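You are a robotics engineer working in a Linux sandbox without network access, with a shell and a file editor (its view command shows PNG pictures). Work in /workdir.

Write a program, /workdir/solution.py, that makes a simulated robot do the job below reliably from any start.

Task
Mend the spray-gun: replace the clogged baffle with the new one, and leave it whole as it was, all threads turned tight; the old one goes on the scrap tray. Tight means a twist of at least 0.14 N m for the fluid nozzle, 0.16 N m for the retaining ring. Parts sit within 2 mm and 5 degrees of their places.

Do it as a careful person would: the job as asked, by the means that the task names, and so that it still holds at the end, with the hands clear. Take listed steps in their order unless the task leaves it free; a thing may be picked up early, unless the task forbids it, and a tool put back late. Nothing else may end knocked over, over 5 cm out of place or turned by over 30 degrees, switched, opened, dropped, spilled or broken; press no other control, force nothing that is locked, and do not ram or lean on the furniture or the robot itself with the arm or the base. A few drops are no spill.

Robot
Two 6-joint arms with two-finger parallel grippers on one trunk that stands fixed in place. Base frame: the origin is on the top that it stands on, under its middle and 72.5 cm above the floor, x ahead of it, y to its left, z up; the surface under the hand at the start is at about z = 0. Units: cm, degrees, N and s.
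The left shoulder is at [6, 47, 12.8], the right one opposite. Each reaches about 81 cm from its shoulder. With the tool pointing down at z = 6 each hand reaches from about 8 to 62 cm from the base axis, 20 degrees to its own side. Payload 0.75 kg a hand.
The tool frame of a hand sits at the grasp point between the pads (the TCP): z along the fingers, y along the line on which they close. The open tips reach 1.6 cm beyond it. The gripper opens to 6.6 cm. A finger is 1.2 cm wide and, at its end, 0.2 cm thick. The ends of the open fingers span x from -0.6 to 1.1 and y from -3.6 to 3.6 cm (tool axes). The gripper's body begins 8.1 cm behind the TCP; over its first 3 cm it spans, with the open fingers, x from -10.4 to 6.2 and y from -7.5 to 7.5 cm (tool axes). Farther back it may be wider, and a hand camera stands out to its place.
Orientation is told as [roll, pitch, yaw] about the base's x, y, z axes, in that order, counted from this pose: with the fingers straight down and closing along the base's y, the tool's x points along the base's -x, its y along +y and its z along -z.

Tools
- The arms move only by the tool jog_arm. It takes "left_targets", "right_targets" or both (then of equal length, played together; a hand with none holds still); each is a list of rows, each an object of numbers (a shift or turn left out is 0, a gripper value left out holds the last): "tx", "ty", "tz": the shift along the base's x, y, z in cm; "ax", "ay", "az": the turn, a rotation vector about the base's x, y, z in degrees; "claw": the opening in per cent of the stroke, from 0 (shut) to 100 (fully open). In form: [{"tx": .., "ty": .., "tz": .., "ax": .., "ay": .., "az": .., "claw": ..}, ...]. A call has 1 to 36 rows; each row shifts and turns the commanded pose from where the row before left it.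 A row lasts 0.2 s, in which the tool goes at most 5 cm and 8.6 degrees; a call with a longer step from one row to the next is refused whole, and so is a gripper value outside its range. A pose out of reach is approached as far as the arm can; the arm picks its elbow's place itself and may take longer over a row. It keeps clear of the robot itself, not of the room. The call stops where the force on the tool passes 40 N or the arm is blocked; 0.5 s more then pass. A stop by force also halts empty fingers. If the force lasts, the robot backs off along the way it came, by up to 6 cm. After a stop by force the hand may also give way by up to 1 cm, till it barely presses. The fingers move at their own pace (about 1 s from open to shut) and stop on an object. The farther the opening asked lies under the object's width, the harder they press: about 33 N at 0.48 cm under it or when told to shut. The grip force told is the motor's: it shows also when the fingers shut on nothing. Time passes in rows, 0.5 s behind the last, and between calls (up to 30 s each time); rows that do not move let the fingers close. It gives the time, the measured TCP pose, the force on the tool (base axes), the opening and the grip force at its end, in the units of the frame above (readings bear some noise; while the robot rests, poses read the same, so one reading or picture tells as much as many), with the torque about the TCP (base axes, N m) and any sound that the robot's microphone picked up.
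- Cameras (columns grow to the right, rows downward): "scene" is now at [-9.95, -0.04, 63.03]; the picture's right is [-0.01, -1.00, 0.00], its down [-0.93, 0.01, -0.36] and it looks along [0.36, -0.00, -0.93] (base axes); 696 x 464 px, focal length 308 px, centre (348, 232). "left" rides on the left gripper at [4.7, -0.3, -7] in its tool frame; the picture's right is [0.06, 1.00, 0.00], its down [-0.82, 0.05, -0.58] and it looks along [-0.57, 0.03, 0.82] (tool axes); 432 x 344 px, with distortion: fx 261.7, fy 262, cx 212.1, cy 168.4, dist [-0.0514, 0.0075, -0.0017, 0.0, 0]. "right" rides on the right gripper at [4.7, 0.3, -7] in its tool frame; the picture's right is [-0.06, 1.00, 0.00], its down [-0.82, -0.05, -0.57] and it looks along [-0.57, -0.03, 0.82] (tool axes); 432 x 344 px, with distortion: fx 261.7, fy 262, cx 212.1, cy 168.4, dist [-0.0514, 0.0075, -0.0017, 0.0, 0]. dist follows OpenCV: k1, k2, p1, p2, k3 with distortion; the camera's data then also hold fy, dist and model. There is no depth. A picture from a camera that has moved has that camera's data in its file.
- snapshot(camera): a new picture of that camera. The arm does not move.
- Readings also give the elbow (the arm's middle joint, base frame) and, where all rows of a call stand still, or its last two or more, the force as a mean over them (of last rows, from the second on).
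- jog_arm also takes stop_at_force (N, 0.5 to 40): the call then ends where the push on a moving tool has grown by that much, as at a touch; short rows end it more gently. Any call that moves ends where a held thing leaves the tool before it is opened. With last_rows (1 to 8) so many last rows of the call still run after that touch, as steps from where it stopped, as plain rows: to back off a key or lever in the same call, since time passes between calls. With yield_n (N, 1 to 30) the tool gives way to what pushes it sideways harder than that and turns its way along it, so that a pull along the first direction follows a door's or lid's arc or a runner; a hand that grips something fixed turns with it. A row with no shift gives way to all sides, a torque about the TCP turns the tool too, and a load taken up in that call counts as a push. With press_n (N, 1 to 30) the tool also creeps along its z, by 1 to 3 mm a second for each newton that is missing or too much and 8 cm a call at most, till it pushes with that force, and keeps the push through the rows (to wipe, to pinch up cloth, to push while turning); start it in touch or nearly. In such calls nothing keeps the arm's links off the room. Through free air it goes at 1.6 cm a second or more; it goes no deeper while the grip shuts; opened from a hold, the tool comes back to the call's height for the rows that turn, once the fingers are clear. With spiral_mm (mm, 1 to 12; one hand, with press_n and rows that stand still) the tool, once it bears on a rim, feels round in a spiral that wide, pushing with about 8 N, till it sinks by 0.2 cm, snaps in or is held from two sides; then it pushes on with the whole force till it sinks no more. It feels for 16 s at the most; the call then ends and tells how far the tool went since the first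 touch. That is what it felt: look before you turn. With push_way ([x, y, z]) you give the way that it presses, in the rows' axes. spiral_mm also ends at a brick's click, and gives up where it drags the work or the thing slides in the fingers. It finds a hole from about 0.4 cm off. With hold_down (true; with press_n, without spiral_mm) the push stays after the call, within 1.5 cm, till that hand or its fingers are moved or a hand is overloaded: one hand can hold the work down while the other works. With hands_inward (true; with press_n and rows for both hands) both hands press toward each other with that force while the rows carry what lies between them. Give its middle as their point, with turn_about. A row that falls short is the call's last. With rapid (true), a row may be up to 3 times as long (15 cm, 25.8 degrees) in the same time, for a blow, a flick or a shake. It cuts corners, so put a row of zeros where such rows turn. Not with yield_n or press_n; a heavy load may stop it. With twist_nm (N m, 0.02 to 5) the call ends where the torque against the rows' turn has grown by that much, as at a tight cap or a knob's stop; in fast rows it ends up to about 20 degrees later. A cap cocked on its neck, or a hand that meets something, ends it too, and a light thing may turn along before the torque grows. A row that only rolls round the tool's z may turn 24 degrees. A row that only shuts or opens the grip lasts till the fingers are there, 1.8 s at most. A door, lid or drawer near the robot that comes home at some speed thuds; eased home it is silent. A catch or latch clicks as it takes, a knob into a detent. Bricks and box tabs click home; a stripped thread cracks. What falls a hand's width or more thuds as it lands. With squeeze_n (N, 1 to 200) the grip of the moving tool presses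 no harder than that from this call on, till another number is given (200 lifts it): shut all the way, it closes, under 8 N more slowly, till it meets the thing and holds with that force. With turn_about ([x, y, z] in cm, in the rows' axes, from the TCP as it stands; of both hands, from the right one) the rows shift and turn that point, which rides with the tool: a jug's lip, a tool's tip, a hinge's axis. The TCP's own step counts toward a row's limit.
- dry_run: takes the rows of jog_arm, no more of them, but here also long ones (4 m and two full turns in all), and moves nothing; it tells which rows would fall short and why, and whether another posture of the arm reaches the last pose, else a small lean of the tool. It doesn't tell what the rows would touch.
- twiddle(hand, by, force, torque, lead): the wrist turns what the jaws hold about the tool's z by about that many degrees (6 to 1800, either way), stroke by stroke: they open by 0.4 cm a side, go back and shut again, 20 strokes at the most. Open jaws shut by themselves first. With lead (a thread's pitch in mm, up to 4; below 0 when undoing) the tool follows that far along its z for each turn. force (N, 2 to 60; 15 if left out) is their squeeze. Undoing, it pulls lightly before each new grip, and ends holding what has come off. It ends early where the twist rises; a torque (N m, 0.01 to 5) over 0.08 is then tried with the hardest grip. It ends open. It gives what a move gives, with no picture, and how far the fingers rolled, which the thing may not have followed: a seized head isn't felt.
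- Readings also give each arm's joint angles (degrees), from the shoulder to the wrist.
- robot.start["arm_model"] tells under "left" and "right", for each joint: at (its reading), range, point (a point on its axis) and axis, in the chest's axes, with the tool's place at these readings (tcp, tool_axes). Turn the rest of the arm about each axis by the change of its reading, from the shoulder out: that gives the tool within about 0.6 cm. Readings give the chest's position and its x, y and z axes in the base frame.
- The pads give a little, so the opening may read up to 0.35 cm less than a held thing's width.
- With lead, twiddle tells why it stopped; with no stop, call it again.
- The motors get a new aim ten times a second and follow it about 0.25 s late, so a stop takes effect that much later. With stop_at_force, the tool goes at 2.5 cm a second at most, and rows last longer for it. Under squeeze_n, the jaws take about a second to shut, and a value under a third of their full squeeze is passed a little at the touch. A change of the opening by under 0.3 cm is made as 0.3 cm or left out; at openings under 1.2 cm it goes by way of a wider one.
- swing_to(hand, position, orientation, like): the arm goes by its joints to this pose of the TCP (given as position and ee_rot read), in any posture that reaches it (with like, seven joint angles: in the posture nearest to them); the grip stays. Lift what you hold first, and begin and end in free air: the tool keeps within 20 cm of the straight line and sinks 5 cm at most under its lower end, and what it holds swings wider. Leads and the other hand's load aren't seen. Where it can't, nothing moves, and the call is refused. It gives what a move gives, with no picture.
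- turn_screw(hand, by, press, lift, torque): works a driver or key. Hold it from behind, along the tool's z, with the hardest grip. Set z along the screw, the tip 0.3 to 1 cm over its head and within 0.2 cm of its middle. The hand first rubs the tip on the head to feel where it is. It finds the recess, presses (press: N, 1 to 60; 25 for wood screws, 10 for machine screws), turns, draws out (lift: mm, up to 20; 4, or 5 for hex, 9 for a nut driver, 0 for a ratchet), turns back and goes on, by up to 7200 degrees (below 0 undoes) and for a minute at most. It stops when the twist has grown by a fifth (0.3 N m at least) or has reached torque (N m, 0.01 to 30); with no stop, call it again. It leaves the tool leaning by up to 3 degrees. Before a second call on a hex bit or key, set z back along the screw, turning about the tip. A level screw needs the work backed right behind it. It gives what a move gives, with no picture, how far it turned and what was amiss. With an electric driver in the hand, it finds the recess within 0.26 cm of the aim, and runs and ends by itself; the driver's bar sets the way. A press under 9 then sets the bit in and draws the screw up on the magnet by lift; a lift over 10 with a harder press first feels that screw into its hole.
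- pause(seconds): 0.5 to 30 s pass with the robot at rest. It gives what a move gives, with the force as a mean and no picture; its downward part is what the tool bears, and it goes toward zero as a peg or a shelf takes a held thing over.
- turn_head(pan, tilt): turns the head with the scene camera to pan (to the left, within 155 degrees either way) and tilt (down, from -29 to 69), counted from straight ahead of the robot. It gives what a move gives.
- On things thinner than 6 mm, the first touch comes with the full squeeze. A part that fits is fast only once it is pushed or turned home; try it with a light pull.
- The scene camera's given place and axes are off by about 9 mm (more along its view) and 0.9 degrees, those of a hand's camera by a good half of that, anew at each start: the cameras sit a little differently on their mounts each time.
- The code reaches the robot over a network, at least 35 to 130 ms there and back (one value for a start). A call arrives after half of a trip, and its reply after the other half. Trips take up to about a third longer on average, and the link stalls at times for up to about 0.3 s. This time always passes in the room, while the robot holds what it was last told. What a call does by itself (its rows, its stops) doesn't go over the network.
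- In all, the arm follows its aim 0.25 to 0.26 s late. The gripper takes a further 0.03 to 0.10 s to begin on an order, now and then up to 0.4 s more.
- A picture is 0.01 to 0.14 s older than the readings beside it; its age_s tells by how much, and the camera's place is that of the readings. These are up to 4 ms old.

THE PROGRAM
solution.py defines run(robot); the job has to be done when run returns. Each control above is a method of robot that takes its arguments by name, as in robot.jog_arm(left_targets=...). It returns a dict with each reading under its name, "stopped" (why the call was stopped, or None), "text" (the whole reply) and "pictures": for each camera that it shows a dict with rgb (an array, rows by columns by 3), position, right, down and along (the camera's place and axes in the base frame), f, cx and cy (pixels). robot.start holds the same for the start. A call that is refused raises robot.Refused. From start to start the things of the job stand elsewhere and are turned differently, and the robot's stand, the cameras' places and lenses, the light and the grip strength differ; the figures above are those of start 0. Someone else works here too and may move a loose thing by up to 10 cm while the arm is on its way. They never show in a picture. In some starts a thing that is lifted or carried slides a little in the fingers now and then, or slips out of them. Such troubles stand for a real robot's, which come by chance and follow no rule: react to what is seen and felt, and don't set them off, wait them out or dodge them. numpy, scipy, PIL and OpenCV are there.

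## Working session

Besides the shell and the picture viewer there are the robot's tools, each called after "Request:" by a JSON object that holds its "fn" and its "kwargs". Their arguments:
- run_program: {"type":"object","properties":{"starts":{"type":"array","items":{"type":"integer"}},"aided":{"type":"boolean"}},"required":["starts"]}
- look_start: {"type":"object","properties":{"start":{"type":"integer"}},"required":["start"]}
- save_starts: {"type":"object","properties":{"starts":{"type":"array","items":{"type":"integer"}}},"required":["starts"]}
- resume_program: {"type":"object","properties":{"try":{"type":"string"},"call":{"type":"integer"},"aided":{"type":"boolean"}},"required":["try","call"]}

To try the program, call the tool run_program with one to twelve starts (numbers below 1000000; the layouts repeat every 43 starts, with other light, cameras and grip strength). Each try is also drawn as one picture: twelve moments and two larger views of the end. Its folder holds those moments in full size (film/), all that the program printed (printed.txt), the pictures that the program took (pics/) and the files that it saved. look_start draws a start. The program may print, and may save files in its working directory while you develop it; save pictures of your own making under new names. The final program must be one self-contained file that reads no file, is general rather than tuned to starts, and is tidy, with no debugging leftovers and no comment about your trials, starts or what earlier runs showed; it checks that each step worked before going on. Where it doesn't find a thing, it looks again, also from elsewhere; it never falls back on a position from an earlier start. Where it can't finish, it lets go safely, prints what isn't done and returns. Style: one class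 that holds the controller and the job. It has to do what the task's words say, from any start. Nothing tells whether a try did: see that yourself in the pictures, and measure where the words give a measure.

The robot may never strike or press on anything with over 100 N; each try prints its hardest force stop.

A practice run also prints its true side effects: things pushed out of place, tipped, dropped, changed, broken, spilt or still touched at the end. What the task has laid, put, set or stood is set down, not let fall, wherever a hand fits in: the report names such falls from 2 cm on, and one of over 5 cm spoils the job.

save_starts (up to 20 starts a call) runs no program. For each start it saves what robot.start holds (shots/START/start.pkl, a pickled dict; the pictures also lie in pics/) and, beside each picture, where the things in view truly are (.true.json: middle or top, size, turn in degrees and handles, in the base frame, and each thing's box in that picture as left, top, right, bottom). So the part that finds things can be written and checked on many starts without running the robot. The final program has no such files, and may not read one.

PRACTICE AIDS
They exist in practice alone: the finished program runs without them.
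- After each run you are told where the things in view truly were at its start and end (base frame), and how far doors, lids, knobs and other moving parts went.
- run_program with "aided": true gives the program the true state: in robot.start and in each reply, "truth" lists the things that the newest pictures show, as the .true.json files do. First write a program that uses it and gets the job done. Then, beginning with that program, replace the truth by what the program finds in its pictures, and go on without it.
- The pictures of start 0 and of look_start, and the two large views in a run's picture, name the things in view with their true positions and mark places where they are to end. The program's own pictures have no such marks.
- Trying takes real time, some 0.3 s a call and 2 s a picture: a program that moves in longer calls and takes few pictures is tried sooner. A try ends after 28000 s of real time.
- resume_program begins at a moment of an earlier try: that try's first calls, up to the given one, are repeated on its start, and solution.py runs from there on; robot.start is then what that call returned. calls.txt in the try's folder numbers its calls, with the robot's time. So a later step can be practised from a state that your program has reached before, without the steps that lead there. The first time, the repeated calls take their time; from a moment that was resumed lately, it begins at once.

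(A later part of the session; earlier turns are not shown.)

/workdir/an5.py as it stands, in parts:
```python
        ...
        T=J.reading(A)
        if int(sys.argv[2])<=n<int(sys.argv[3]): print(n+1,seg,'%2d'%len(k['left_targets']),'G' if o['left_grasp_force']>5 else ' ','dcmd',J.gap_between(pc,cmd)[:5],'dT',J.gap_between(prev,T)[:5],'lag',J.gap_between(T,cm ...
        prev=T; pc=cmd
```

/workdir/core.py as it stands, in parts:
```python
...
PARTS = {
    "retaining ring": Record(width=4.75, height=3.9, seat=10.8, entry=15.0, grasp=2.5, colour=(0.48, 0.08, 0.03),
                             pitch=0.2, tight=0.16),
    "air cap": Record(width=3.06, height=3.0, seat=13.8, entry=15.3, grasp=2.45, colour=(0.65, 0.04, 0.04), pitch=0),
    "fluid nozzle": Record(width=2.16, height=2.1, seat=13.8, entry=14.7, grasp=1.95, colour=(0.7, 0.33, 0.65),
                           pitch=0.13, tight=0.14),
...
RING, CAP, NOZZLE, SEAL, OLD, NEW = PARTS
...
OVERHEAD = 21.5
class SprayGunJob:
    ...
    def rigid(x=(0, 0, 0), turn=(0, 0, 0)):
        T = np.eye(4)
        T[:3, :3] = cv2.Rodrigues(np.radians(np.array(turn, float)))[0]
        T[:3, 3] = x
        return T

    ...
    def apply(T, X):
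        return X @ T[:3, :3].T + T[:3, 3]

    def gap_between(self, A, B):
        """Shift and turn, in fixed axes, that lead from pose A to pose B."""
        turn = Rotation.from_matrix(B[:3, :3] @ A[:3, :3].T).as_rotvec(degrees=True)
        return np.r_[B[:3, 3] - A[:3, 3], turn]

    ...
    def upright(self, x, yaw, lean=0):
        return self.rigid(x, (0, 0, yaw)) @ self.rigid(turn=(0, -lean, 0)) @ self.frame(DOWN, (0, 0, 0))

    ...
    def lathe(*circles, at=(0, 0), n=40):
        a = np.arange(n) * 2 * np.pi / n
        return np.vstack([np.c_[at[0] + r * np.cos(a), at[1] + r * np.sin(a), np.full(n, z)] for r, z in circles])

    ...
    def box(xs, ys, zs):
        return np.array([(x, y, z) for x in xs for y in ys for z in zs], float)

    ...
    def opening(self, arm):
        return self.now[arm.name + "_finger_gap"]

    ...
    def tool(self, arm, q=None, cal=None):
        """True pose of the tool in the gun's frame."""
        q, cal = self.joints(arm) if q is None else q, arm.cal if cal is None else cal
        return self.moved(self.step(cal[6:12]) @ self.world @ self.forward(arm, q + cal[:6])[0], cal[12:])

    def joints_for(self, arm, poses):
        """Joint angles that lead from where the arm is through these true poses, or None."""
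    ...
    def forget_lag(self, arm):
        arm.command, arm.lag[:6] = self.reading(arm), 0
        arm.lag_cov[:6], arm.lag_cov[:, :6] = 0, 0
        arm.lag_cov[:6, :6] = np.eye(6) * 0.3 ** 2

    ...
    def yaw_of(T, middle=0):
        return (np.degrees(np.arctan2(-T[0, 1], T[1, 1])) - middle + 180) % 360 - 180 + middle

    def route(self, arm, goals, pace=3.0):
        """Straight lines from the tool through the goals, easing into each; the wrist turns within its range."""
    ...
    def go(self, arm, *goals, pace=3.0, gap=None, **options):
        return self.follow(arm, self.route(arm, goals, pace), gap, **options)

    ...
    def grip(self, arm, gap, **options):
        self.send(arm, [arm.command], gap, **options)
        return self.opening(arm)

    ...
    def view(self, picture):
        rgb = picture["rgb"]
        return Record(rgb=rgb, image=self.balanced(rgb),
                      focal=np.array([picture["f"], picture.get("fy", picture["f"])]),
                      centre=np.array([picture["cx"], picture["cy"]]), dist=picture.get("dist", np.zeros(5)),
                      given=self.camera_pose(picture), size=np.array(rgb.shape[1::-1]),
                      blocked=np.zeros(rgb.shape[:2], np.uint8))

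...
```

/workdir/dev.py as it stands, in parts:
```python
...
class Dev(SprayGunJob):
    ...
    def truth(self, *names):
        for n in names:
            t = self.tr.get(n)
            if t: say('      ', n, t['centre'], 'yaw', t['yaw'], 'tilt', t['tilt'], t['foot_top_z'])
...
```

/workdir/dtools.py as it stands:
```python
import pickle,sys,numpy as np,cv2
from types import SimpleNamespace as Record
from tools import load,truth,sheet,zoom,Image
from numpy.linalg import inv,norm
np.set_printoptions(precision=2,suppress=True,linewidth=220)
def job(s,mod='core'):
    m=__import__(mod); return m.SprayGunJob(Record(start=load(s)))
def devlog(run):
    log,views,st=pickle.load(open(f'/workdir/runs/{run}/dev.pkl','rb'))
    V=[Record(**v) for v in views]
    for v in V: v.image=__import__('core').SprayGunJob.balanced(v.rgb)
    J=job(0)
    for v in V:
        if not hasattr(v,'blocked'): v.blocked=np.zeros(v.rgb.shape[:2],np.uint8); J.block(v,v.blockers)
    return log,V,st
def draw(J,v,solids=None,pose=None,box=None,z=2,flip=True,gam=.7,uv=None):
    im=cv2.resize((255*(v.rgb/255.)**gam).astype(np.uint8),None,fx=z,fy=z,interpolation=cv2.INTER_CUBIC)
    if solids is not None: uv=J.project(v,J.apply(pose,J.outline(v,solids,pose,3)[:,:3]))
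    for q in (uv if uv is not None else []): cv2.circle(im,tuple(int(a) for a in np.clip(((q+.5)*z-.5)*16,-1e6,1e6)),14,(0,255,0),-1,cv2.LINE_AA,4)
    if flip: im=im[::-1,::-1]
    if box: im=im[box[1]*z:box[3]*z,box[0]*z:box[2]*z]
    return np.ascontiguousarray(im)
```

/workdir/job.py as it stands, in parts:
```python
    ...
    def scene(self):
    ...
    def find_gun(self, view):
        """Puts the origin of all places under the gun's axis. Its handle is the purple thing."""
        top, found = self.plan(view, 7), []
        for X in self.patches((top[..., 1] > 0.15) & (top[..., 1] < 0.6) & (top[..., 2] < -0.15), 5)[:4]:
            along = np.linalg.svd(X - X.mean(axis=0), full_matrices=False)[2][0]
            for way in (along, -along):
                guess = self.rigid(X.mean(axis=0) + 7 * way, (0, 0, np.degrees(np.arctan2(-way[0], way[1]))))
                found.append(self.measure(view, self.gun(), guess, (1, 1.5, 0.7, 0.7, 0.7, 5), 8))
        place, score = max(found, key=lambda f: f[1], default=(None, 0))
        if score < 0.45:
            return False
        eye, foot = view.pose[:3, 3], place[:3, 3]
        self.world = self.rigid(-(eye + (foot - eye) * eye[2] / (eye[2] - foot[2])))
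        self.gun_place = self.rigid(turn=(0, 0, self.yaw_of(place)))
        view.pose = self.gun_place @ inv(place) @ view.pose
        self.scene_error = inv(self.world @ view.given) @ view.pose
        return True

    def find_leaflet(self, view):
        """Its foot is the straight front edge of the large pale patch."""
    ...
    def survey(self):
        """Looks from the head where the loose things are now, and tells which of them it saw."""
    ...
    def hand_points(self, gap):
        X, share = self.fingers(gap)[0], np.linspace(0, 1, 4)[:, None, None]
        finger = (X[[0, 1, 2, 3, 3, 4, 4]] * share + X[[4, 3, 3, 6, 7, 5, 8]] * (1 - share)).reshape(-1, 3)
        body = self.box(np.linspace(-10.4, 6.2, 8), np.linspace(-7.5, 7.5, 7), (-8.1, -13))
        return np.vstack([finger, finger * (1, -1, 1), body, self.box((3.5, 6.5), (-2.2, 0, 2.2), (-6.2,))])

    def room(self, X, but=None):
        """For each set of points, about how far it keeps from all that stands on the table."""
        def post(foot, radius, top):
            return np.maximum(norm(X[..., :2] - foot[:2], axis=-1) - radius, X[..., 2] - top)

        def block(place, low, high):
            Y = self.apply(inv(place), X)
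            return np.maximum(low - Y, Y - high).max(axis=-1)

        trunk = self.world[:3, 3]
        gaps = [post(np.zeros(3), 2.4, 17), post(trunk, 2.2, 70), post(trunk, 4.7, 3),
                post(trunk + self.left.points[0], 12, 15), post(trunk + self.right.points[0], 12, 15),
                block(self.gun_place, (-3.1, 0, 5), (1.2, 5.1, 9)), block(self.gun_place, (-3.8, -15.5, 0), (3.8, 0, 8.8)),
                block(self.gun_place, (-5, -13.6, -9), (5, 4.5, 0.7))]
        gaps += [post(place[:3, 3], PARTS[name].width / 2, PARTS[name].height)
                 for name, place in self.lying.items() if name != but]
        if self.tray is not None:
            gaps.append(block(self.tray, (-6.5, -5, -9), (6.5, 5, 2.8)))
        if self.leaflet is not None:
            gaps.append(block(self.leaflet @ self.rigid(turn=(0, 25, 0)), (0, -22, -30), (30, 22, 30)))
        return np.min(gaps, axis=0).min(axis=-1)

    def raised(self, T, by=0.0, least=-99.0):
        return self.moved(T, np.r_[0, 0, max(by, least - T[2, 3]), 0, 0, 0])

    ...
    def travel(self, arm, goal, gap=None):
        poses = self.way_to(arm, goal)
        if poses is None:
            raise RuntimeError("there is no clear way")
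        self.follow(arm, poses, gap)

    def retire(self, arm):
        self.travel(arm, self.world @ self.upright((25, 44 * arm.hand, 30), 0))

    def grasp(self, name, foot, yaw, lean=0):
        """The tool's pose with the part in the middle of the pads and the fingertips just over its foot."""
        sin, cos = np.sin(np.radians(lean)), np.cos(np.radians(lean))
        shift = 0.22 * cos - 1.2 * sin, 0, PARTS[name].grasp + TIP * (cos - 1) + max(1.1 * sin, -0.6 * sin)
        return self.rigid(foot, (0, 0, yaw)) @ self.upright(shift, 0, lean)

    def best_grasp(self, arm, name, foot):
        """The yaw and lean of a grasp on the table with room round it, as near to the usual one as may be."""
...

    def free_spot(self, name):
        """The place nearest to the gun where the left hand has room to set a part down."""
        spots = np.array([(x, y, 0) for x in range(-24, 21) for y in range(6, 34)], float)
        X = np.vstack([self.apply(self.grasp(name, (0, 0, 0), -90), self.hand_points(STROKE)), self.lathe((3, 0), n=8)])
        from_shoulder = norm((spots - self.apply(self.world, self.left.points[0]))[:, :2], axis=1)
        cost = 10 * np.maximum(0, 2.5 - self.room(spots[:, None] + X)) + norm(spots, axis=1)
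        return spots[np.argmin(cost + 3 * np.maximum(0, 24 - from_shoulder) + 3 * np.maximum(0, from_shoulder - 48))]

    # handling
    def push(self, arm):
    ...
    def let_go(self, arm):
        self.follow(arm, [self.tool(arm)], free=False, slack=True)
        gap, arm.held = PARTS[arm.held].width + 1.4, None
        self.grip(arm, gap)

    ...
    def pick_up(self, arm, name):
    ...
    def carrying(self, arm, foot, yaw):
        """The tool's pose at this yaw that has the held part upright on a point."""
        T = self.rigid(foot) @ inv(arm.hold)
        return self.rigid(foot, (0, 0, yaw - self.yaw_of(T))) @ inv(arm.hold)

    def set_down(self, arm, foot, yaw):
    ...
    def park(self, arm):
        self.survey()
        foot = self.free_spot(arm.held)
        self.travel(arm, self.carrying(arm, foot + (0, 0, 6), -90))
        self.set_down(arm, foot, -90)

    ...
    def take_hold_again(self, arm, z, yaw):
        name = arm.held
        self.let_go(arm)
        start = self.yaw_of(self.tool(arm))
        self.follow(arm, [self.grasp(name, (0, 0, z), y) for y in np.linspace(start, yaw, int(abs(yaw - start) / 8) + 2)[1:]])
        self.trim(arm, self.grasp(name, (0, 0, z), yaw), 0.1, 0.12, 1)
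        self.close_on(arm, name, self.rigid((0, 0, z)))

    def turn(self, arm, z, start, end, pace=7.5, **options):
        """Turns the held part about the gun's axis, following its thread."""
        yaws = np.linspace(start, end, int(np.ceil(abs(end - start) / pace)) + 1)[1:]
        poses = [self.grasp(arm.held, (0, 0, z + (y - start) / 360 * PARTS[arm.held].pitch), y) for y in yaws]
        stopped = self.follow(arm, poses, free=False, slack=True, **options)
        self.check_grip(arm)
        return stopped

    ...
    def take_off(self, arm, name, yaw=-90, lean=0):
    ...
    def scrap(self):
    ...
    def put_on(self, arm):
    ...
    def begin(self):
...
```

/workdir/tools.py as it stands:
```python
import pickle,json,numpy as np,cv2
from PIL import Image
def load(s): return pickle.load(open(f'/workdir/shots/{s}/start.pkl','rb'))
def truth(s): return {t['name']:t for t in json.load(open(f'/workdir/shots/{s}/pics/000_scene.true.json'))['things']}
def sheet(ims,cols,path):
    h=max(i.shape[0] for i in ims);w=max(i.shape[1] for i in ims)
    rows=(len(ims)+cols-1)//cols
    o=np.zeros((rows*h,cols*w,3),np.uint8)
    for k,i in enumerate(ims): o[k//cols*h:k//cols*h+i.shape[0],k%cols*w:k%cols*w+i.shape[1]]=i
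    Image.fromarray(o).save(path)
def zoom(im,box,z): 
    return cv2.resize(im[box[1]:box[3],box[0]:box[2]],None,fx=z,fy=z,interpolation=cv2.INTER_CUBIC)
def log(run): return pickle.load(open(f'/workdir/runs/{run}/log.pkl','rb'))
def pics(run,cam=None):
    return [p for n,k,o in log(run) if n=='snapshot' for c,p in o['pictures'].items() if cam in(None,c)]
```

View /workdir/tmp/a.png

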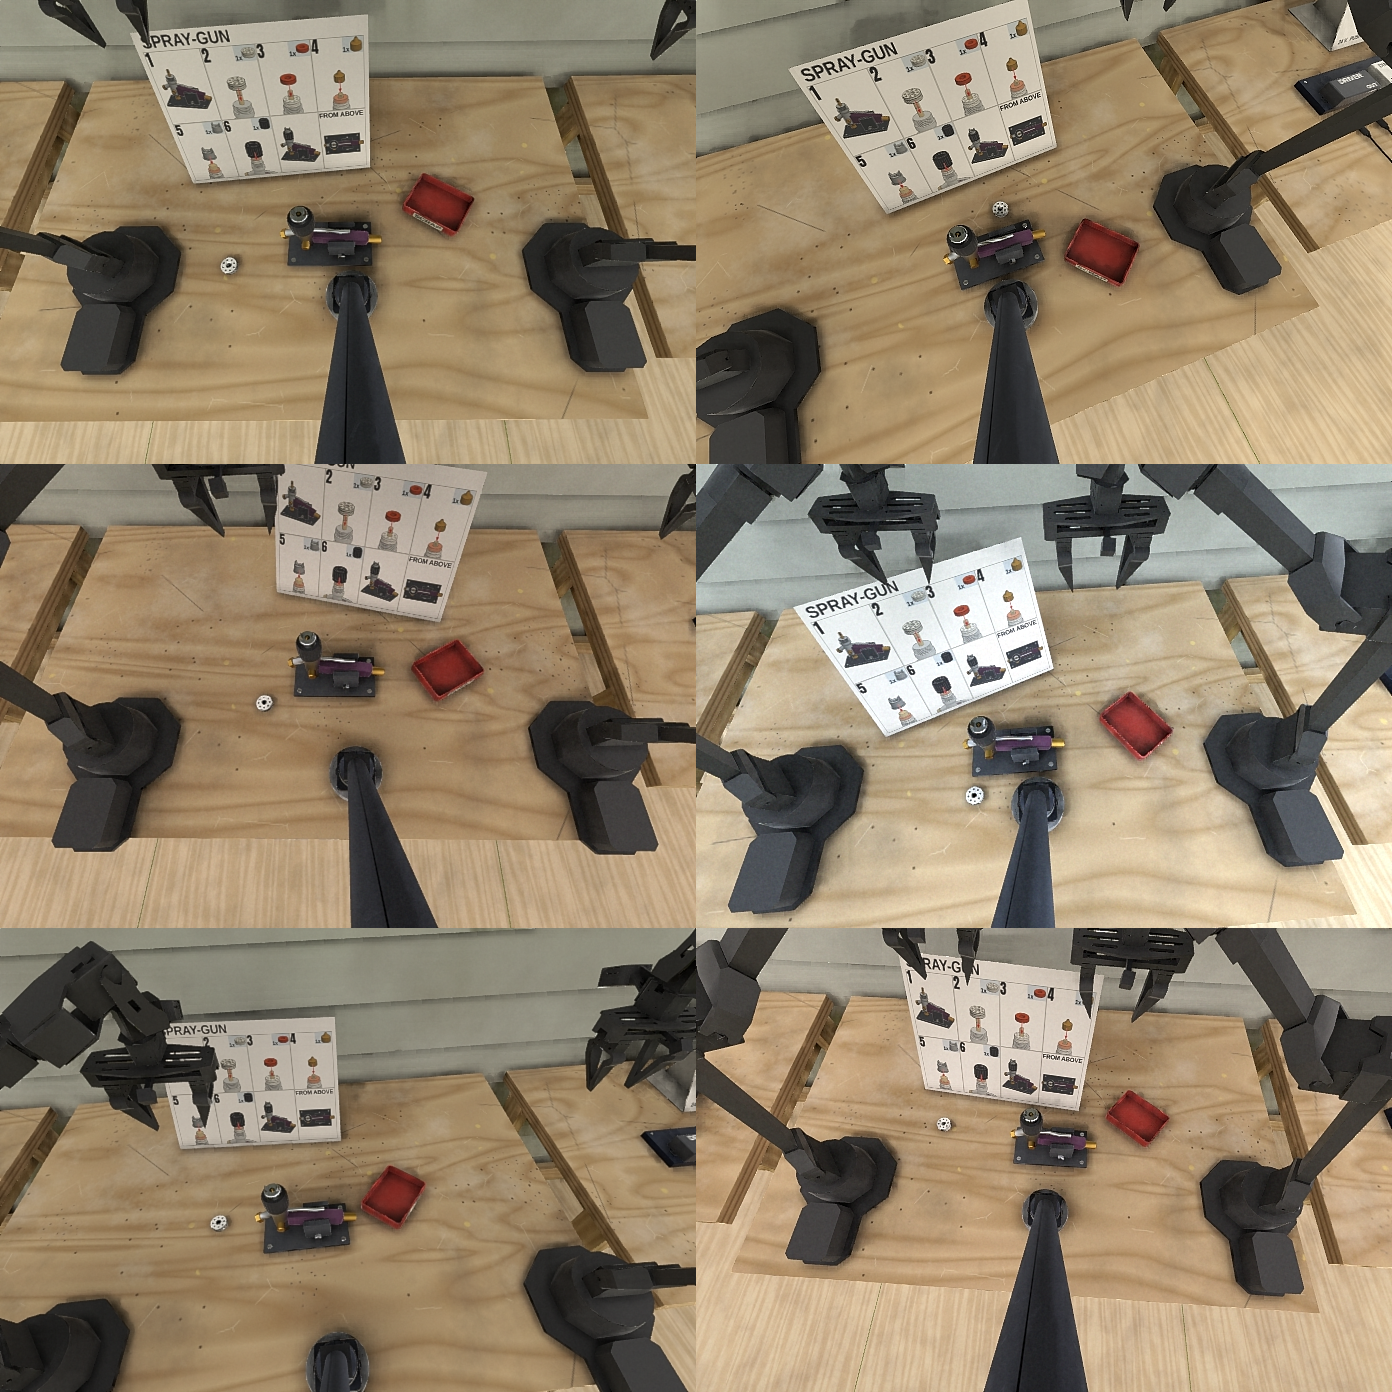

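```bash
cd /workdir; cp job.py job_v1.py; python3 - <<'E'
s=open('job.py').read()
a=s.index('    def free_spot(self, name):'); b=s.index('    # handling')
s=s[:a]+'''    def free_spot(self, arm):
        """A place near the gun, and a yaw, at which the hand has room to set its part down."""
        name = arm.held
        spots = np.array([(x, y, 0) for x in range(-34, 25, 2) for y in range(-4, 36)], float)
        from_shoulder = norm((spots - self.apply(self.world, arm.points[0]))[:, :2], axis=1)
        fit = (from_shoulder > 20) & (from_shoulder < 50) & (spots[:, 0] - self.world[0, 3] > -10)
        spots, from_shoulder = spots[fit], from_shoulder[fit]
        cost = norm(spots, axis=1) + 1.5 * np.maximum(0, 27 - from_shoulder)
        for other, place in self.lying.items():
            cost += 4 * np.maximum(0, (11 if other == NEW else 8) - norm(spots - place[:3, 3], axis=1))
        options = []
        for yaw in (-90, -135, -45, -180, 0):
            X = self.apply(self.grasp(name, (0, 0, 0), yaw), self.hand_points(PARTS[name].width + 1.8))
            room = self.room(spots[:, None] + np.vstack([X, self.lathe((3, 0), n=8)]))
            options += [(cost[i] + 8 * max(0, 3 - room[i]) + abs(yaw + 90) / 10, i, yaw) for i in np.flatnonzero(room > 1)]
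        for _, i, yaw in sorted(options)[:40]:
            T = self.grasp(name, spots[i], yaw)
            if self.joints_for(arm, self.route(arm, [self.raised(T, 9), T], 8)) is not None:
                return spots[i], yaw
        raise RuntimeError("there is no room for the %s" % name)

'''+s[b:]
s=s.replace('''        foot = self.free_spot(arm.held)
        self.travel(arm, self.carrying(arm, foot + (0, 0, 6), -90))
        self.set_down(arm, foot, -90)''','''        foot, yaw = self.free_spot(arm)
        self.travel(arm, self.carrying(arm, foot + (0, 0, 6), yaw))
        self.set_down(arm, foot, yaw)''')
s=s.replace('if score < 0.45:\n            return False\n        eye','if score < 0.65:\n            return False\n        eye')
open('job.py','w').write(s)
E
cat > t6.py <<'E'
from dtools import *
import time
open('full.py','w').write(open('core.py').read()+open('job.py').read())
import full
from full import *
ims=[]
for s in range(20):
    st=load(s);R=Record(start=st,snapshot=lambda camera:{'pictures':st['pictures']});J=SprayGunJob(R);t=truth(s);t0=time.time()
    v=J.scene();ok=J.find_gun(v)
    J.find_leaflet(v);seen=J.survey()
    print(s,ok,'gun',-J.world[:2,3],'new',J.lying[NEW][:2,3],J.best_grasp(J.left,NEW,J.lying[NEW][:3,3]),end=' ')
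    for n in(RING,CAP,NOZZLE,SEAL):
        J.left.held=n; p,y=J.free_spot(J.left); J.lying[n]=J.rigid(p); print(p[:2].astype(int),y,end=' ')
    for n in(NEW,SEAL,NOZZLE,CAP,RING):
        print(J.best_grasp(J.left,n,J.lying[n][:3,3]),end=''); P=J.lying.pop(n)
    print(' %.0fs'%(time.time()-t0))
E
python3 t6.py
```

```text
0 True gun [11.96  8.2 ] new [-5.03 16.8 ] (-165, 0) [-16   8] -90 [12  0] -90 [ 8 19] -90 [-18  16] -90 (-165, 0)(-90, 0)(-90, 0)(-90, 0)(-90, 0) 3s
1 True gun [11.64  4.46] new [ 9.43 -8.5 ] (-150, 15) [-14  14] -90 [ 8 19] -90 [-2 19] -90 [-18   7] -135 (-150, 15)(-135, 0)(-90, 0)(-90, 0)(-90, 0) 3s
2 True gun [12.02  9.32] new [-8.86 19.29] (-120, -15) [-16   7] -90 [ 6 16] -45 [-20  15] -90 [-22   1] -135 (-120, -15)(-105, 0)(-90, 0)(-60, 0)(-90, 0) 4s
3 True gun [12.64 10.07] new [ 5.87 10.33] (-120, 15) [-16   6] -90 [14  1] -90 [-14  14] -90 [12 19] -90 (-120, 15)(-90, 0)(-90, 0)(-90, 0)(-90, 0) 3s
4 True gun [20.86  7.59] new [-6.87 10.7 ] (-75, 15) [14  0] -90 [12 14] -90 [ 4 19] -90 [-18   9] -90 (-75, 15)(-90, 0)(-90, 0)(-90, 0)(-90, 0) 3s
5 True gun [11.75  9.24] new [12.55  7.18] (-75, 0) [14 -4] -90 [-16   7] -90 [-20  14] -90 [ 6 16] -45 (-75, 0)(-60, 0)(-90, 0)(-90, 0)(-90, 0) 3s
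6 True gun [25.61  4.18] new [-0.48 15.62] (-15, 0) [-14   9] -90 [-14  -2] -90 [ 8 23] -90 [-16  17] -90 (-15, 0)(-90, 0)(-90, 0)(-90, 0)(-90, 0) 4s
7 True gun [12.19  8.79] new [ 3.28 23.08] (-60, -15) [-16   7] -90 [-14  15] -90 [-22   1] -135 [-22  16] -45 (-60, -15)(-90, 0)(-105, 0)(-90, 0)(-90, 0) 4s
8 True gun [12.81  9.28] new [-9.05  3.72] (-180, -15) [-16  12] -90 [-20   2] -135 [ 2 14] -90 [-8 14] -135 (-180, -15)(-135, 0)(-75, 15)(-120, 0)(-90, 0) 3s
9 True gun [12.93  8.85] new [16.43 16.71] (-90, 0) [16  0] -90 [-16   7] -90 [-20  14] -90 [ 6 16] -45 (-90, 0)(-60, 0)(-90, 0)(-90, 0)(-90, 0) 3s
10 True gun [21.86 10.41] new [-12.11   4.99] (-180, 0) [14  0] -90 [12 14] -90 [ 4 19] -90 [-22  10] -90 (-180, 0)(-90, 0)(-90, 0)(-90, 0)(-90, 0) 4s
11 True gun [23.23  8.47] new [-10.46   3.37] (-180, -15) [14  0] -90 [16  8] -90 [ 2 19] -90 [12 15] -90 (-180, -15)(-90, 0)(-90, 0)(-90, 0)(-90, 0) 3s
12 True gun [27.06  8.56] new [ 3.05 14.49] (-15, 0) [16  5] -90 [-16   6] -90 [-14  -2] -90 [14 14] -90 (-15, 0)(-90, 0)(-90, 0)(-90, 0)(-90, 0) 3s
13 True gun [22.45  4.03] new [ 1.14 12.99] (-90, 15) [-14  14] -90 [ 8 22] -90 [-6 21] -90 [-26  12] -90 (-90, 15)(-90, 0)(-90, 0)(-90, 0)(-90, 0) 4s
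14 True gun [22.04  3.85] new [-10.49  22.8 ] (-90, 0) [16  5] -90 [12 14] -90 [ 0 19] -90 [-16  12] -90 (-90, 0)(-90, 0)(-90, 0)(-90, 0)(-90, 0) 4s
15 True gun [18.05  5.39] new [ 4.11 23.49] (-90, 0) [-16  11] -90 [-8 16] -135 [-24   7] -135 [-26  16] -90 (-90, 0)(-90, 0)(-135, 0)(-120, 0)(-90, 0) 3s
16 True gun [11.35  3.89] new [ 2.51 19.31] (-90, 0) [12 14] -90 [-14  14] -90 [14  6] -90 [-20   7] -135 (-90, 0)(-120, 0)(-90, 0)(-90, 0)(-90, 0) 3s
17 True gun [20.82  3.49] new [ 0.39 23.02] (-90, 0) [12 14] -90 [14  6] -90 [-14  14] -90 [12 23] -90 (-90, 0)(-90, 0)(-90, 0)(-90, 0)(-90, 0) 4s
18 True gun [26.56  4.16] new [6.46 9.37] (30, -15) [-14   0] -90 [ 0 19] -90 [-14   9] -90 [10 20] -90 (30, -15)(-90, 0)(-90, 0)(-90, 0)(-90, 0) 3s
19 True gun [11.58  8.94] new [-0.08 13.09] (-90, 15) [-16   7] -90 [-14  15] -90 [-20   0] -135 [-20  20] -45 (-90, 15)(-90, 0)(-120, 0)(-90, 0)(-90, 0) 3s
```

```bash
cd /workdir; ls runs/012_start6/film; python3 -c "
from tools import *
import glob
fs=sorted(glob.glob('runs/012_start6/film/*'))
ims=[np.array(Image.open(f).convert('RGB')) for f in fs]
print([i.shape for i in ims])
sheet([ims[i] for i in (1,3,5,7)],2,'tmp/a.png')
"
```

```text
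00_0s.png
01_29s.png
02_55s.png
03_85s.png
04_117s.png
05_155s.png
06_202s.png
07_260s.png
08_327s.png
09_407s.png
10_506s.png
11_609s.png
[(400, 640, 3), (400, 640, 3), (400, 640, 3), (400, 640, 3), (400, 640, 3), (400, 640, 3), (400, 640, 3), (400, 640, 3), (400, 640, 3), (400, 640, 3), (400, 640, 3), (400, 640, 3)]
```

View /workdir/tmp/a.png

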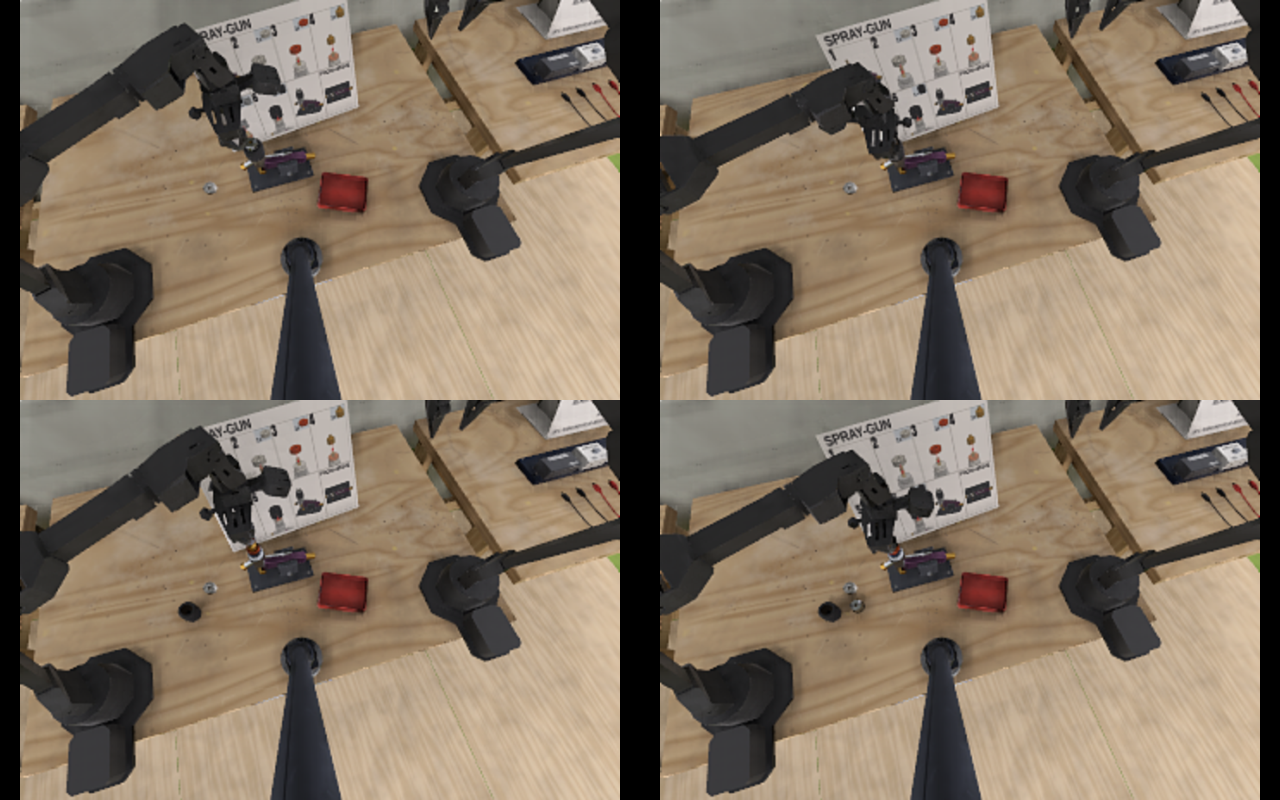

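```bash
cd /workdir; python3 - <<'E'
s=open('job.py').read()
s=s.replace('''        body = self.box(np.linspace(-10.4, 6.2, 8), np.linspace(-7.5, 7.5, 7), (-8.1, -13))
        return np.vstack([finger, finger * (1, -1, 1), body, self.box((3.5, 6.5), (-2.2, 0, 2.2), (-6.2,))])''',
'''        rail = self.box((-3.5, 0, 3.5), np.linspace(-7.5, 7.5, 7), (-8.1, -13))
        cameras = self.box((-10.4, -8, -5.5), (-3.2, 0, 3.2), (-8.1, -13)), self.box((3.5, 6.5), (-2.2, 0, 2.2), (-6.2, -10))
        return np.vstack([finger, finger * (1, -1, 1), rail, *cameras])''')
s=s.replace('''                post(trunk + self.left.points[0], 12, 15), post(trunk + self.right.points[0], 12, 15),
''','''''')
s=s.replace('''        gaps += [post(place[:3, 3], PARTS[name].width / 2''','''        gaps += [post(trunk + arm.points[0], *size) for arm in (self.left, self.right) for size in ((11, 4), (9, 18))]
        gaps += [post(place[:3, 3], PARTS[name].width / 2''')
open('job.py','w').write(s)
E
python3 t6.py; python3 -c "
from dtools import *
J=job(0,'full'); print(J.left.points, J.left.limits)"
```

```text
0 True gun [11.96  8.2 ] new [-5.03 16.8 ] (-120, 0) [-14   8] -90 [ 8 14] -90 [-20   1] -90 [-16  16] -90 (-120, 0)(-90, 0)(-90, 0)(-90, 0)(-90, 0) 3s
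1 True gun [11.64  4.46] new [ 9.43 -8.5 ] (-165, 15) [-10  12] -90 [10 12] -90 [-20   5] -90 [ 2 16] -45 (-165, 15)(-60, 0)(-90, 0)(-90, 0)(-90, 0) 3s
2 True gun [12.02  9.32] new [-8.86 19.29] (-90, 0) [-14   7] -90 [ 8 14] -90 [-22  -1] -90 [-20  15] -90 (-90, 0)(-90, 0)(-90, 0)(-90, 0)(-90, 0) 3s
3 True gun [12.64 10.07] new [ 5.87 10.33] (-75, 15) [-14   7] -90 [14  0] -90 [-22  -1] -90 [-10  15] -90 (-75, 15)(-90, 0)(-90, 0)(-90, 0)(-90, 0) 3s
4 True gun [20.86  7.59] new [-6.87 10.7 ] (-195, 0) [12  7] -90 [14 -1] -90 [ 8 15] -90 [-18   9] -90 (-195, 0)(-90, 0)(-90, 0)(-90, 0)(-90, 0) 3s
5 True gun [11.75  9.24] new [12.55  7.18] (-90, 0) [-14   7] -90 [14 -4] -90 [ 8 17] -90 [-20   0] -90 (-90, 0)(-90, 0)(-90, 0)(-90, 0)(-90, 0) 3s
6 True gun [25.61  4.18] new [-0.48 15.62] (-135, 0) [-14   7] -90 [-12  15] -90 [-14  -2] -90 [ 8 23] -90 (-135, 0)(-90, 0)(-90, 0)(-90, 0)(-90, 0) 3s
7 True gun [12.19  8.79] new [ 3.28 23.08] (-90, 0) [-14   7] -90 [ 8 13] -90 [-22   0] -90 [-10  15] -90 (-90, 0)(-90, 0)(-90, 0)(-90, 0)(-90, 0) 3s
8 True gun [12.81  9.28] new [-9.05  3.72] (-180, -15) [-20   5] -90 [-16  13] -90 [ 0 16] -45 [12 -4] -135 (-180, -15)(-135, 0)(-135, 0)(-90, 0)(-90, 0) 3s
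9 True gun [12.93  8.85] new [16.43 16.71] (-90, 0) [12  7] -90 [-14   7] -90 [16 -1] -90 [-10  14] -90 (-90, 0)(-90, 0)(-90, 0)(-90, 0)(-90, 0) 3s
10 True gun [21.86 10.41] new [-12.11   4.99] (-165, 0) [12  7] -90 [14 -1] -90 [ 8 15] -90 [ 0 16] -45 (-165, 0)(-135, 0)(-90, 0)(-90, 0)(-90, 0) 4s
11 True gun [23.23  8.47] new [-10.46   3.37] (-165, -15) [12  7] -90 [ 8 15] -90 [ 0 19] -90 [-10  14] -90 (-165, -15)(-90, 0)(-90, 0)(-90, 0)(-90, 0) 3s
12 True gun [27.06  8.56] new [ 3.05 14.49] (-60, 0) [12  7] -90 [-10  12] -90 [-16   0] -90 [14 15] -90 (-60, 0)(-90, 0)(-90, 0)(-90, 0)(-90, 0) 3s
13 True gun [22.45  4.03] new [ 1.14 12.99] (45, 0) [-10  12] -90 [-14   5] -90 [10 20] -90 [ 2 24] -90 (45, 0)(-90, 0)(-90, 0)(-90, 0)(-90, 0) 3s
14 True gun [22.04  3.85] new [-10.49  22.8 ] (-90, 0) [12  7] -90 [-10  12] -90 [ 8 15] -90 [-14   5] -90 (-90, 0)(-90, 0)(-90, 0)(-90, 0)(-90, 0) 4s
15 True gun [18.05  5.39] new [ 4.11 23.49] (-90, 0) [-10  12] -90 [-18   7] -135 [-20  16] -90 [-2 16] -135 (-90, 0)(-135, 0)(-90, 0)(-135, 0)(-90, 0) 3s
16 True gun [11.35  3.89] new [ 2.51 19.31] (-90, 0) [-10  12] -90 [12  7] -90 [-20   5] -90 [12 15] -90 (-90, 0)(-90, 0)(-90, 0)(-90, 0)(-90, 0) 3s
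17 True gun [20.82  3.49] new [ 0.39 23.02] (-90, 0) [12  7] -90 [-10  12] -90 [ 8 15] -90 [-20  13] -90 (-90, 0)(-90, 0)(-90, 0)(-90, 0)(-90, 0) 4s
18 True gun [26.56  4.16] new [6.46 9.37] (-165, 15) [-14   7] -90 [-14  -2] -90 [-10  15] -90 [ 0 19] -90 (-165, 15)(-90, 0)(-90, 0)(-90, 0)(-90, 0) 3s
19 True gun [11.58  8.94] new [-0.08 13.09] (45, 0) [-14   7] -90 [-20   0] -90 [-12  15] -90 [-20  13] -45 (45, 0)(-90, 0)(-90, 0)(-90, 0)(-90, 0) 3s
[[ 6.   46.99  8.02]
 [ 6.   46.99 12.82]
 [ 8.31 45.95 43.3 ]
 [25.76 38.08 49.1 ]
 [34.49 34.15 52.  ]
 [34.41 34.18 41.52]] [[-175.  175.]
 [-104.   70.]
 [   2.  178.]
 [-175.  175.]
 [-105.  126.]
 [-175.  175.]]
```

```bash
cd /workdir; cat > dev.py <<'E'

import pickle, time, traceback
np.set_printoptions(precision=2, suppress=True, linewidth=220)
LOG = open('log.txt', 'w')
def say(*a): print(*a, file=LOG, flush=True)
class Dev(SprayGunJob):
    def __init__(self, robot):
        self.log = []; self.views = []; self.tr = {t['name']: t for t in robot.start.get('truth', [])}; self.depth = 0; self.scores = []
        self.g = np.array(self.tr['air cap']['centre']) * (1, 1, 0) if 'air cap' in self.tr else np.zeros(3)
        self.layout = min(LAYOUTS, key=lambda s: norm(np.array(LAYOUTS[s]) - self.tr['new baffle']['centre'][:2])) if 'new baffle' in self.tr else -1
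        self.n0 = 0
        super().__init__(robot)
    def call(self, name, **k):
        o = super().call(name, **k)
        self.log.append((name, k, {a: b for a, b in o.items() if a != 'pictures'}))
        if o.get('truth'): self.tr = {t['name']: t for t in o['truth']}
        extra = {a: b for a, b in o.items() if not a.startswith(('left', 'right', 'chest', 'head', 'text', 'truth', 'pictures', 'time', 'stops so', 'stopped in')) and b}
        if extra: self.say('!', name, extra)
        return o
    def say(self, *a): say('%4d %6.1f' % (self.n0 + len(self.log), self.now['time_s']), '  ' * self.depth, *a)
    def keep(self, v, arm=None):
        self.views.append(v); v.n = len(self.log); v.truth = self.tr; v.fitted = list(self.fitted); v.arm = arm.name if arm else 'scene'; v.world = self.world
        v.lying = dict(self.lying)
        if arm: v.gap = self.opening(arm); v.tool = self.tool(arm, v.q); v.mount = arm.mount; v.held = arm.held; v.hold = arm.hold.copy(); v.cal = arm.cal.copy(); v.cov = arm.cov.copy()
        return v
    def look(self, arm): return self.keep(super().look(arm), arm)
    def scene(self): return self.keep(super().scene())
    def fit(self, *a, **k):
        r = super().fit(*a, **k); self.scores.append(round(float(r[1]), 2)); return r
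    def show(self, arm, tag=''):
        o = self.now; h = arm.name; T = self.tool(arm); R = T[:3, :3]
        self.say(tag, 'p', T[:3, 3], 'zax', np.degrees(R[:2, 2]), 'yaw %.1f' % self.yaw_of(T), 'F', o[h + '_ft_force'], 'Tz', o[h + '_torque'][2], 'gap', o[h + '_finger_gap'], o[h + '_grasp_force'])
    def true(self, n):
        t = self.tr.get(n)
        return 'true %s %.2f yaw %s tilt %s' % ((np.array(t['centre']) - self.g)[:2], t['foot_top_z'][0], t['yaw'], t['tilt']) if t else 'true ?'
    def sight(self, arm, view, *a):
        self.scores = []; p = self.tool(arm); r = super().sight(arm, view, *a)
        self.say('sight', len(self.views) - 1, r, self.scores, 'change', self.gap_between(p, self.tool(arm)), 'at', self.tool(arm)[:3, 3]); return r
    def check_hold(self, arm):
        self.scores = []; r = super().check_hold(arm); P = self.tool(arm) @ arm.hold
        self.say('hold', len(self.views) - 1, arm.held, self.scores, 'in hand', arm.hold[:3, 3], 'ax', np.degrees(arm.hold[:2, 2]), 'gap', self.opening(arm), 'est', P[:3, 3], 'yaw %.1f' % self.yaw_of(P), self.true(arm.held)); return r
    def locate(self, view, name):
        self.scores = []; r = super().locate(view, name)
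        self.say('locate', len(self.views) - 1, view.arm, name, sorted(self.scores)[::-1][:3], None if r is None else r[:3, 3], self.true(name)); return r
    def trim(self, arm, goal, *a):
        n = len(self.log); r = super().trim(arm, goal, *a)
        self.say('trim', r, len(self.log) - n, self.gap_between(goal, self.tool(arm))); return r
    def save(self):
        pickle.dump((self.log, [{k: v for k, v in vars(w).items() if k != 'image'} for w in self.views],
                     {k: v for k, v in vars(self).items() if k in ('world', 'left', 'right', 'g', 'gun_place', 'leaflet', 'tray')}), open('dev.pkl', 'wb'))
def traced(name, after=False):
    def f(self, *a, **k):
        arm = a[0] if a and isinstance(a[0], Record) and hasattr(a[0], 'cal') else None
        args = [x[:3, 3] if isinstance(x, np.ndarray) and x.shape == (4, 4) else x for x in a if not isinstance(x, Record)]
        if not after: self.say('>', name, *args)
        self.depth += not after; self.scores = []
        try: r = getattr(SprayGunJob, name)(self, *a, **k)
        finally: self.depth -= not after
        if after and arm: self.show(arm, '%s %s -> %s' % (name, ' '.join(str(np.round(x, 2)) if not isinstance(x, str) else x for x in args), r))
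        elif after: self.say(name, r, self.scores)
        return r
    setattr(Dev, name, f)
for n in 'pick_up set_down park take_off scrap put_on screw_on begin survey recover calibrate'.split():
    if hasattr(SprayGunJob, n): traced(n)
for n in 'close_on let_go sink_to lower turn comes_free dip calibrate_mount find_gun find_tray travel best_grasp free_spot'.split():
    if hasattr(SprayGunJob, n): traced(n, True)
E
cat > x1.py <<'E'
def screw(J, arm, variant):
    name, part = arm.held, PARTS[arm.held]
    turned = 0
    def twist(): return J.now['left_torque'][2]
    def peek(): J.call('snapshot', camera='left'); J.say('     ', name, J.true(name), '| cap', J.true(CAP))
    for stroke in range(12):
        z = part.seat + max(0, 3 - turned / 360) * part.pitch
        J.take_hold_again(arm, z, 80); peek()
        if variant == 'twiddle' and turned > 800:
            J.let_go(arm); J.go(arm, J.rigid((0, 0, z), (0, 0, 0)) @ J.upright((0.05, 0, part.grasp), 0)); J.trim(arm, J.upright((0.05, 0, z + part.grasp), 0), .06, .1, .6)
            for k in range(3):
                o = J.call('twiddle', hand='left', by=400, torque=0.22, lead=10 * part.pitch); J.say(o['text'][:900]); J.show(arm, 'twiddled'); peek()
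                if 'torque' in o['text'][:300] or 'twist' in o['text'][:300]: break
            J.forget_lag(arm); J.grip(arm, part.width + 1.4); break
        stopped = J.turn(arm, z - 0.15, 80, -100, 7.5 if turned < 800 or variant == 'fast' else 3, twist_nm=0.1)
        yaw = J.yaw_of(J.tool(arm)); turned += 80 - yaw; J.say('turned', turned); peek()
        if stopped:
            goal = {'over': 2, 'mid': .5}.get(variant, .3)
            for k in range(40):
                if twist() > goal or yaw < -115: break
                J.turn(arm, z - .15 - (80 - yaw) / 360 * part.pitch, yaw, yaw - 1); yaw -= 1
                if k % 4 == 3: peek()
            peek()
            if twist() > .2: break
    if arm.held: J.let_go(arm)
    peek()
    J.go(arm, J.raised(J.tool(arm), least=OVERHEAD), pace=1)

def run(robot):
    J = Dev(robot); A = J.left
    variant = ['slow', 'fast', 'twiddle', 'mid', 'over'][J.layout % 5]
    say('layout', J.layout, variant, J.g)
    try:
        J.begin()
        for name in (RING, CAP, NOZZLE, SEAL):
            J.take_off(A, name); J.park(A)
        J.scrap()
        for name in (NEW, SEAL, NOZZLE, CAP, RING):
            J.survey(); J.pick_up(A, name); J.put_on(A)
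            if PARTS[name].pitch: screw(J, A, variant)
            else:
                J.let_go(A); J.go(A, J.raised(J.tool(A), least=OVERHEAD), pace=1)
            J.fitted.append(name)
            J.sight(A, J.look(A)); J.say('placed', name, J.true(name))
        J.retire(A)
        print('done')
    except Exception as e:
        say(traceback.format_exc()); print('failed', len(J.log), e)
    finally: J.save()
E
cat > mk.py <<'E'
import sys
from tools import truth
src=open('core.py').read()+'\n'+open('job.py').read()
open('full.py','w').write(src)
L={s:truth(s)['new baffle']['centre'][:2] for s in range(20)}
open('solution.py','w').write(src+'\nLAYOUTS=%r\n'%L+open('dev.py').read()+''.join(open(f).read() for f in sys.argv[1:]))
E
python3 mk.py x1.py; python3 -c "import ast;ast.parse(open('solution.py').read())"; cd tmp; python3 -c "
import sys; sys.path.insert(0,'..')
import solution"
```

```text
(no output)
```

Request:
{"fn": "run_program", "kwargs": {"starts": [0,1,12,4], "aided": true}}

```text
start 0: the program ran to its end; ended at 145 s after 76 calls; force stops 0; side effects: none; picture: runs/013_start0/film.png
truly, at the start (base frame, cm): new baffle middle [7.1, 25.7, 0.6], turned 157.0 degrees; air cap middle [12.0, 9.0, 15.3], turned -90.0 degrees; retaining ring middle [12.0, 9.0, 12.7], turned -90.0 degrees; scrap tray middle [20.8, -19.5, 1.4], turned -122.0 degrees; leaflet middle [38.8, 17.1, 13.3], turned -84.0 degrees
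truly, at the end (base frame, cm): air cap middle [12.0, 9.0, 15.3], turned -90.0 degrees; retaining ring middle [-1.9, 17.0, 1.9], turned 105.0 degrees; clogged baffle middle [12.0, 9.0, 12.4], turned -90.0 degrees; scrap tray middle [20.8, -19.5, 1.4], turned -122.0 degrees; leaflet middle [38.8, 17.1, 13.3], turned -84.0 degrees
failed 76 the retaining ring isn't in view

start 1: the program ran to its end; ended at 149 s after 76 calls; force stops 0; side effects: none; picture: runs/013_start1/film.png
truly, at the start (base frame, cm): new baffle middle [21.4, -4.4, 0.6], turned -42.0 degrees; air cap middle [12.0, 4.0, 15.3], turned -90.0 degrees; retaining ring middle [12.0, 4.0, 12.7], turned -90.0 degrees; scrap tray middle [4.2, -21.0, 1.4], turned -138.0 degrees; leaflet middle [40.6, -0.7, 13.3], turned -85.0 degrees
truly, at the end (base frame, cm): new baffle middle [21.4, -4.4, 0.6], turned -42.0 degrees; air cap middle [12.0, 4.0, 15.3], turned -90.0 degrees; retaining ring middle [1.8, 15.8, 1.9], turned 106.0 degrees; clogged baffle middle [12.0, 4.0, 12.4], turned -90.0 degrees; scrap tray middle [4.2, -21.0, 1.4], turned -138.0 degrees; leaflet middle [40.6, -0.7, 13.3], turned -85.0 degrees
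failed 76 the retaining ring isn't in view

start 12: the program ran to its end; ended at 382 s after 230 calls; force stops 0; side effects: gun worn is still touched; picture: runs/013_start12/film.png
truly, at the start (base frame, cm): new baffle middle [30.0, 23.5, 0.6], turned 52.0 degrees; air cap middle [27.0, 9.0, 15.3], turned -90.0 degrees; fluid nozzle middle [27.0, 9.0, 14.8], turned -90.0 degrees; retaining ring middle [27.0, 9.0, 12.7], turned -90.0 degrees; scrap tray middle [32.1, -15.6, 1.4], turned -40.0 degrees; leaflet middle [62.0, 15.2, 13.3], turned -93.0 degrees
truly, at the end (base frame, cm): new baffle middle [30.0, 23.5, 0.6], turned 52.0 degrees; seal ring middle [40.7, 24.1, 0.4], turned -88.0 degrees; air cap middle [16.7, 20.9, 1.5], turned -81.0 degrees; fluid nozzle middle [11.0, 9.2, 1.1], turned 113.0 degrees; retaining ring middle [38.8, 16.1, 1.9], turned 112.0 degrees; clogged baffle middle [31.8, -16.2, 11.1], turned -109.0 degrees; scrap tray middle [32.1, -15.6, 1.4], turned -40.0 degrees; leaflet middle [62.0, 15.2, 13.3], turned -93.0 degrees
failed 230 'types.SimpleNamespace' object has no attribute 'name'

start 4: the program ran to its end; ended at 167 s after 93 calls; force stops 1, the hardest at 53 N; side effects: gun air cap is still touched; picture: runs/013_start4/film.png
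truly, at the start (base frame, cm): new baffle middle [15.2, 19.6, 0.6], turned 141.0 degrees; air cap middle [22.0, 9.0, 15.3], turned -90.0 degrees; retaining ring middle [22.0, 9.0, 12.7], turned -90.0 degrees; scrap tray middle [23.4, -20.7, 1.4], turned -59.0 degrees; leaflet middle [51.1, -2.6, 13.3], turned -102.0 degrees
truly, at the end (base frame, cm): new baffle middle [15.2, 19.6, 0.6], turned 141.0 degrees; seal ring middle [22.0, 9.0, 13.4], turned -90.0 degrees; air cap middle [34.0, 16.0, 5.4], turned -90.0 degrees; fluid nozzle middle [22.0, 9.0, 14.8], turned -90.0 degrees; retaining ring middle [34.0, 15.8, 1.9], turned 108.0 degrees; clogged baffle middle [22.0, 9.0, 12.4], turned -90.0 degrees; scrap tray middle [23.4, -20.7, 1.4], turned -59.0 degrees; leaflet middle [51.1, -2.6, 13.3], turned -102.0 degrees
failed 93 the fingers met something
```

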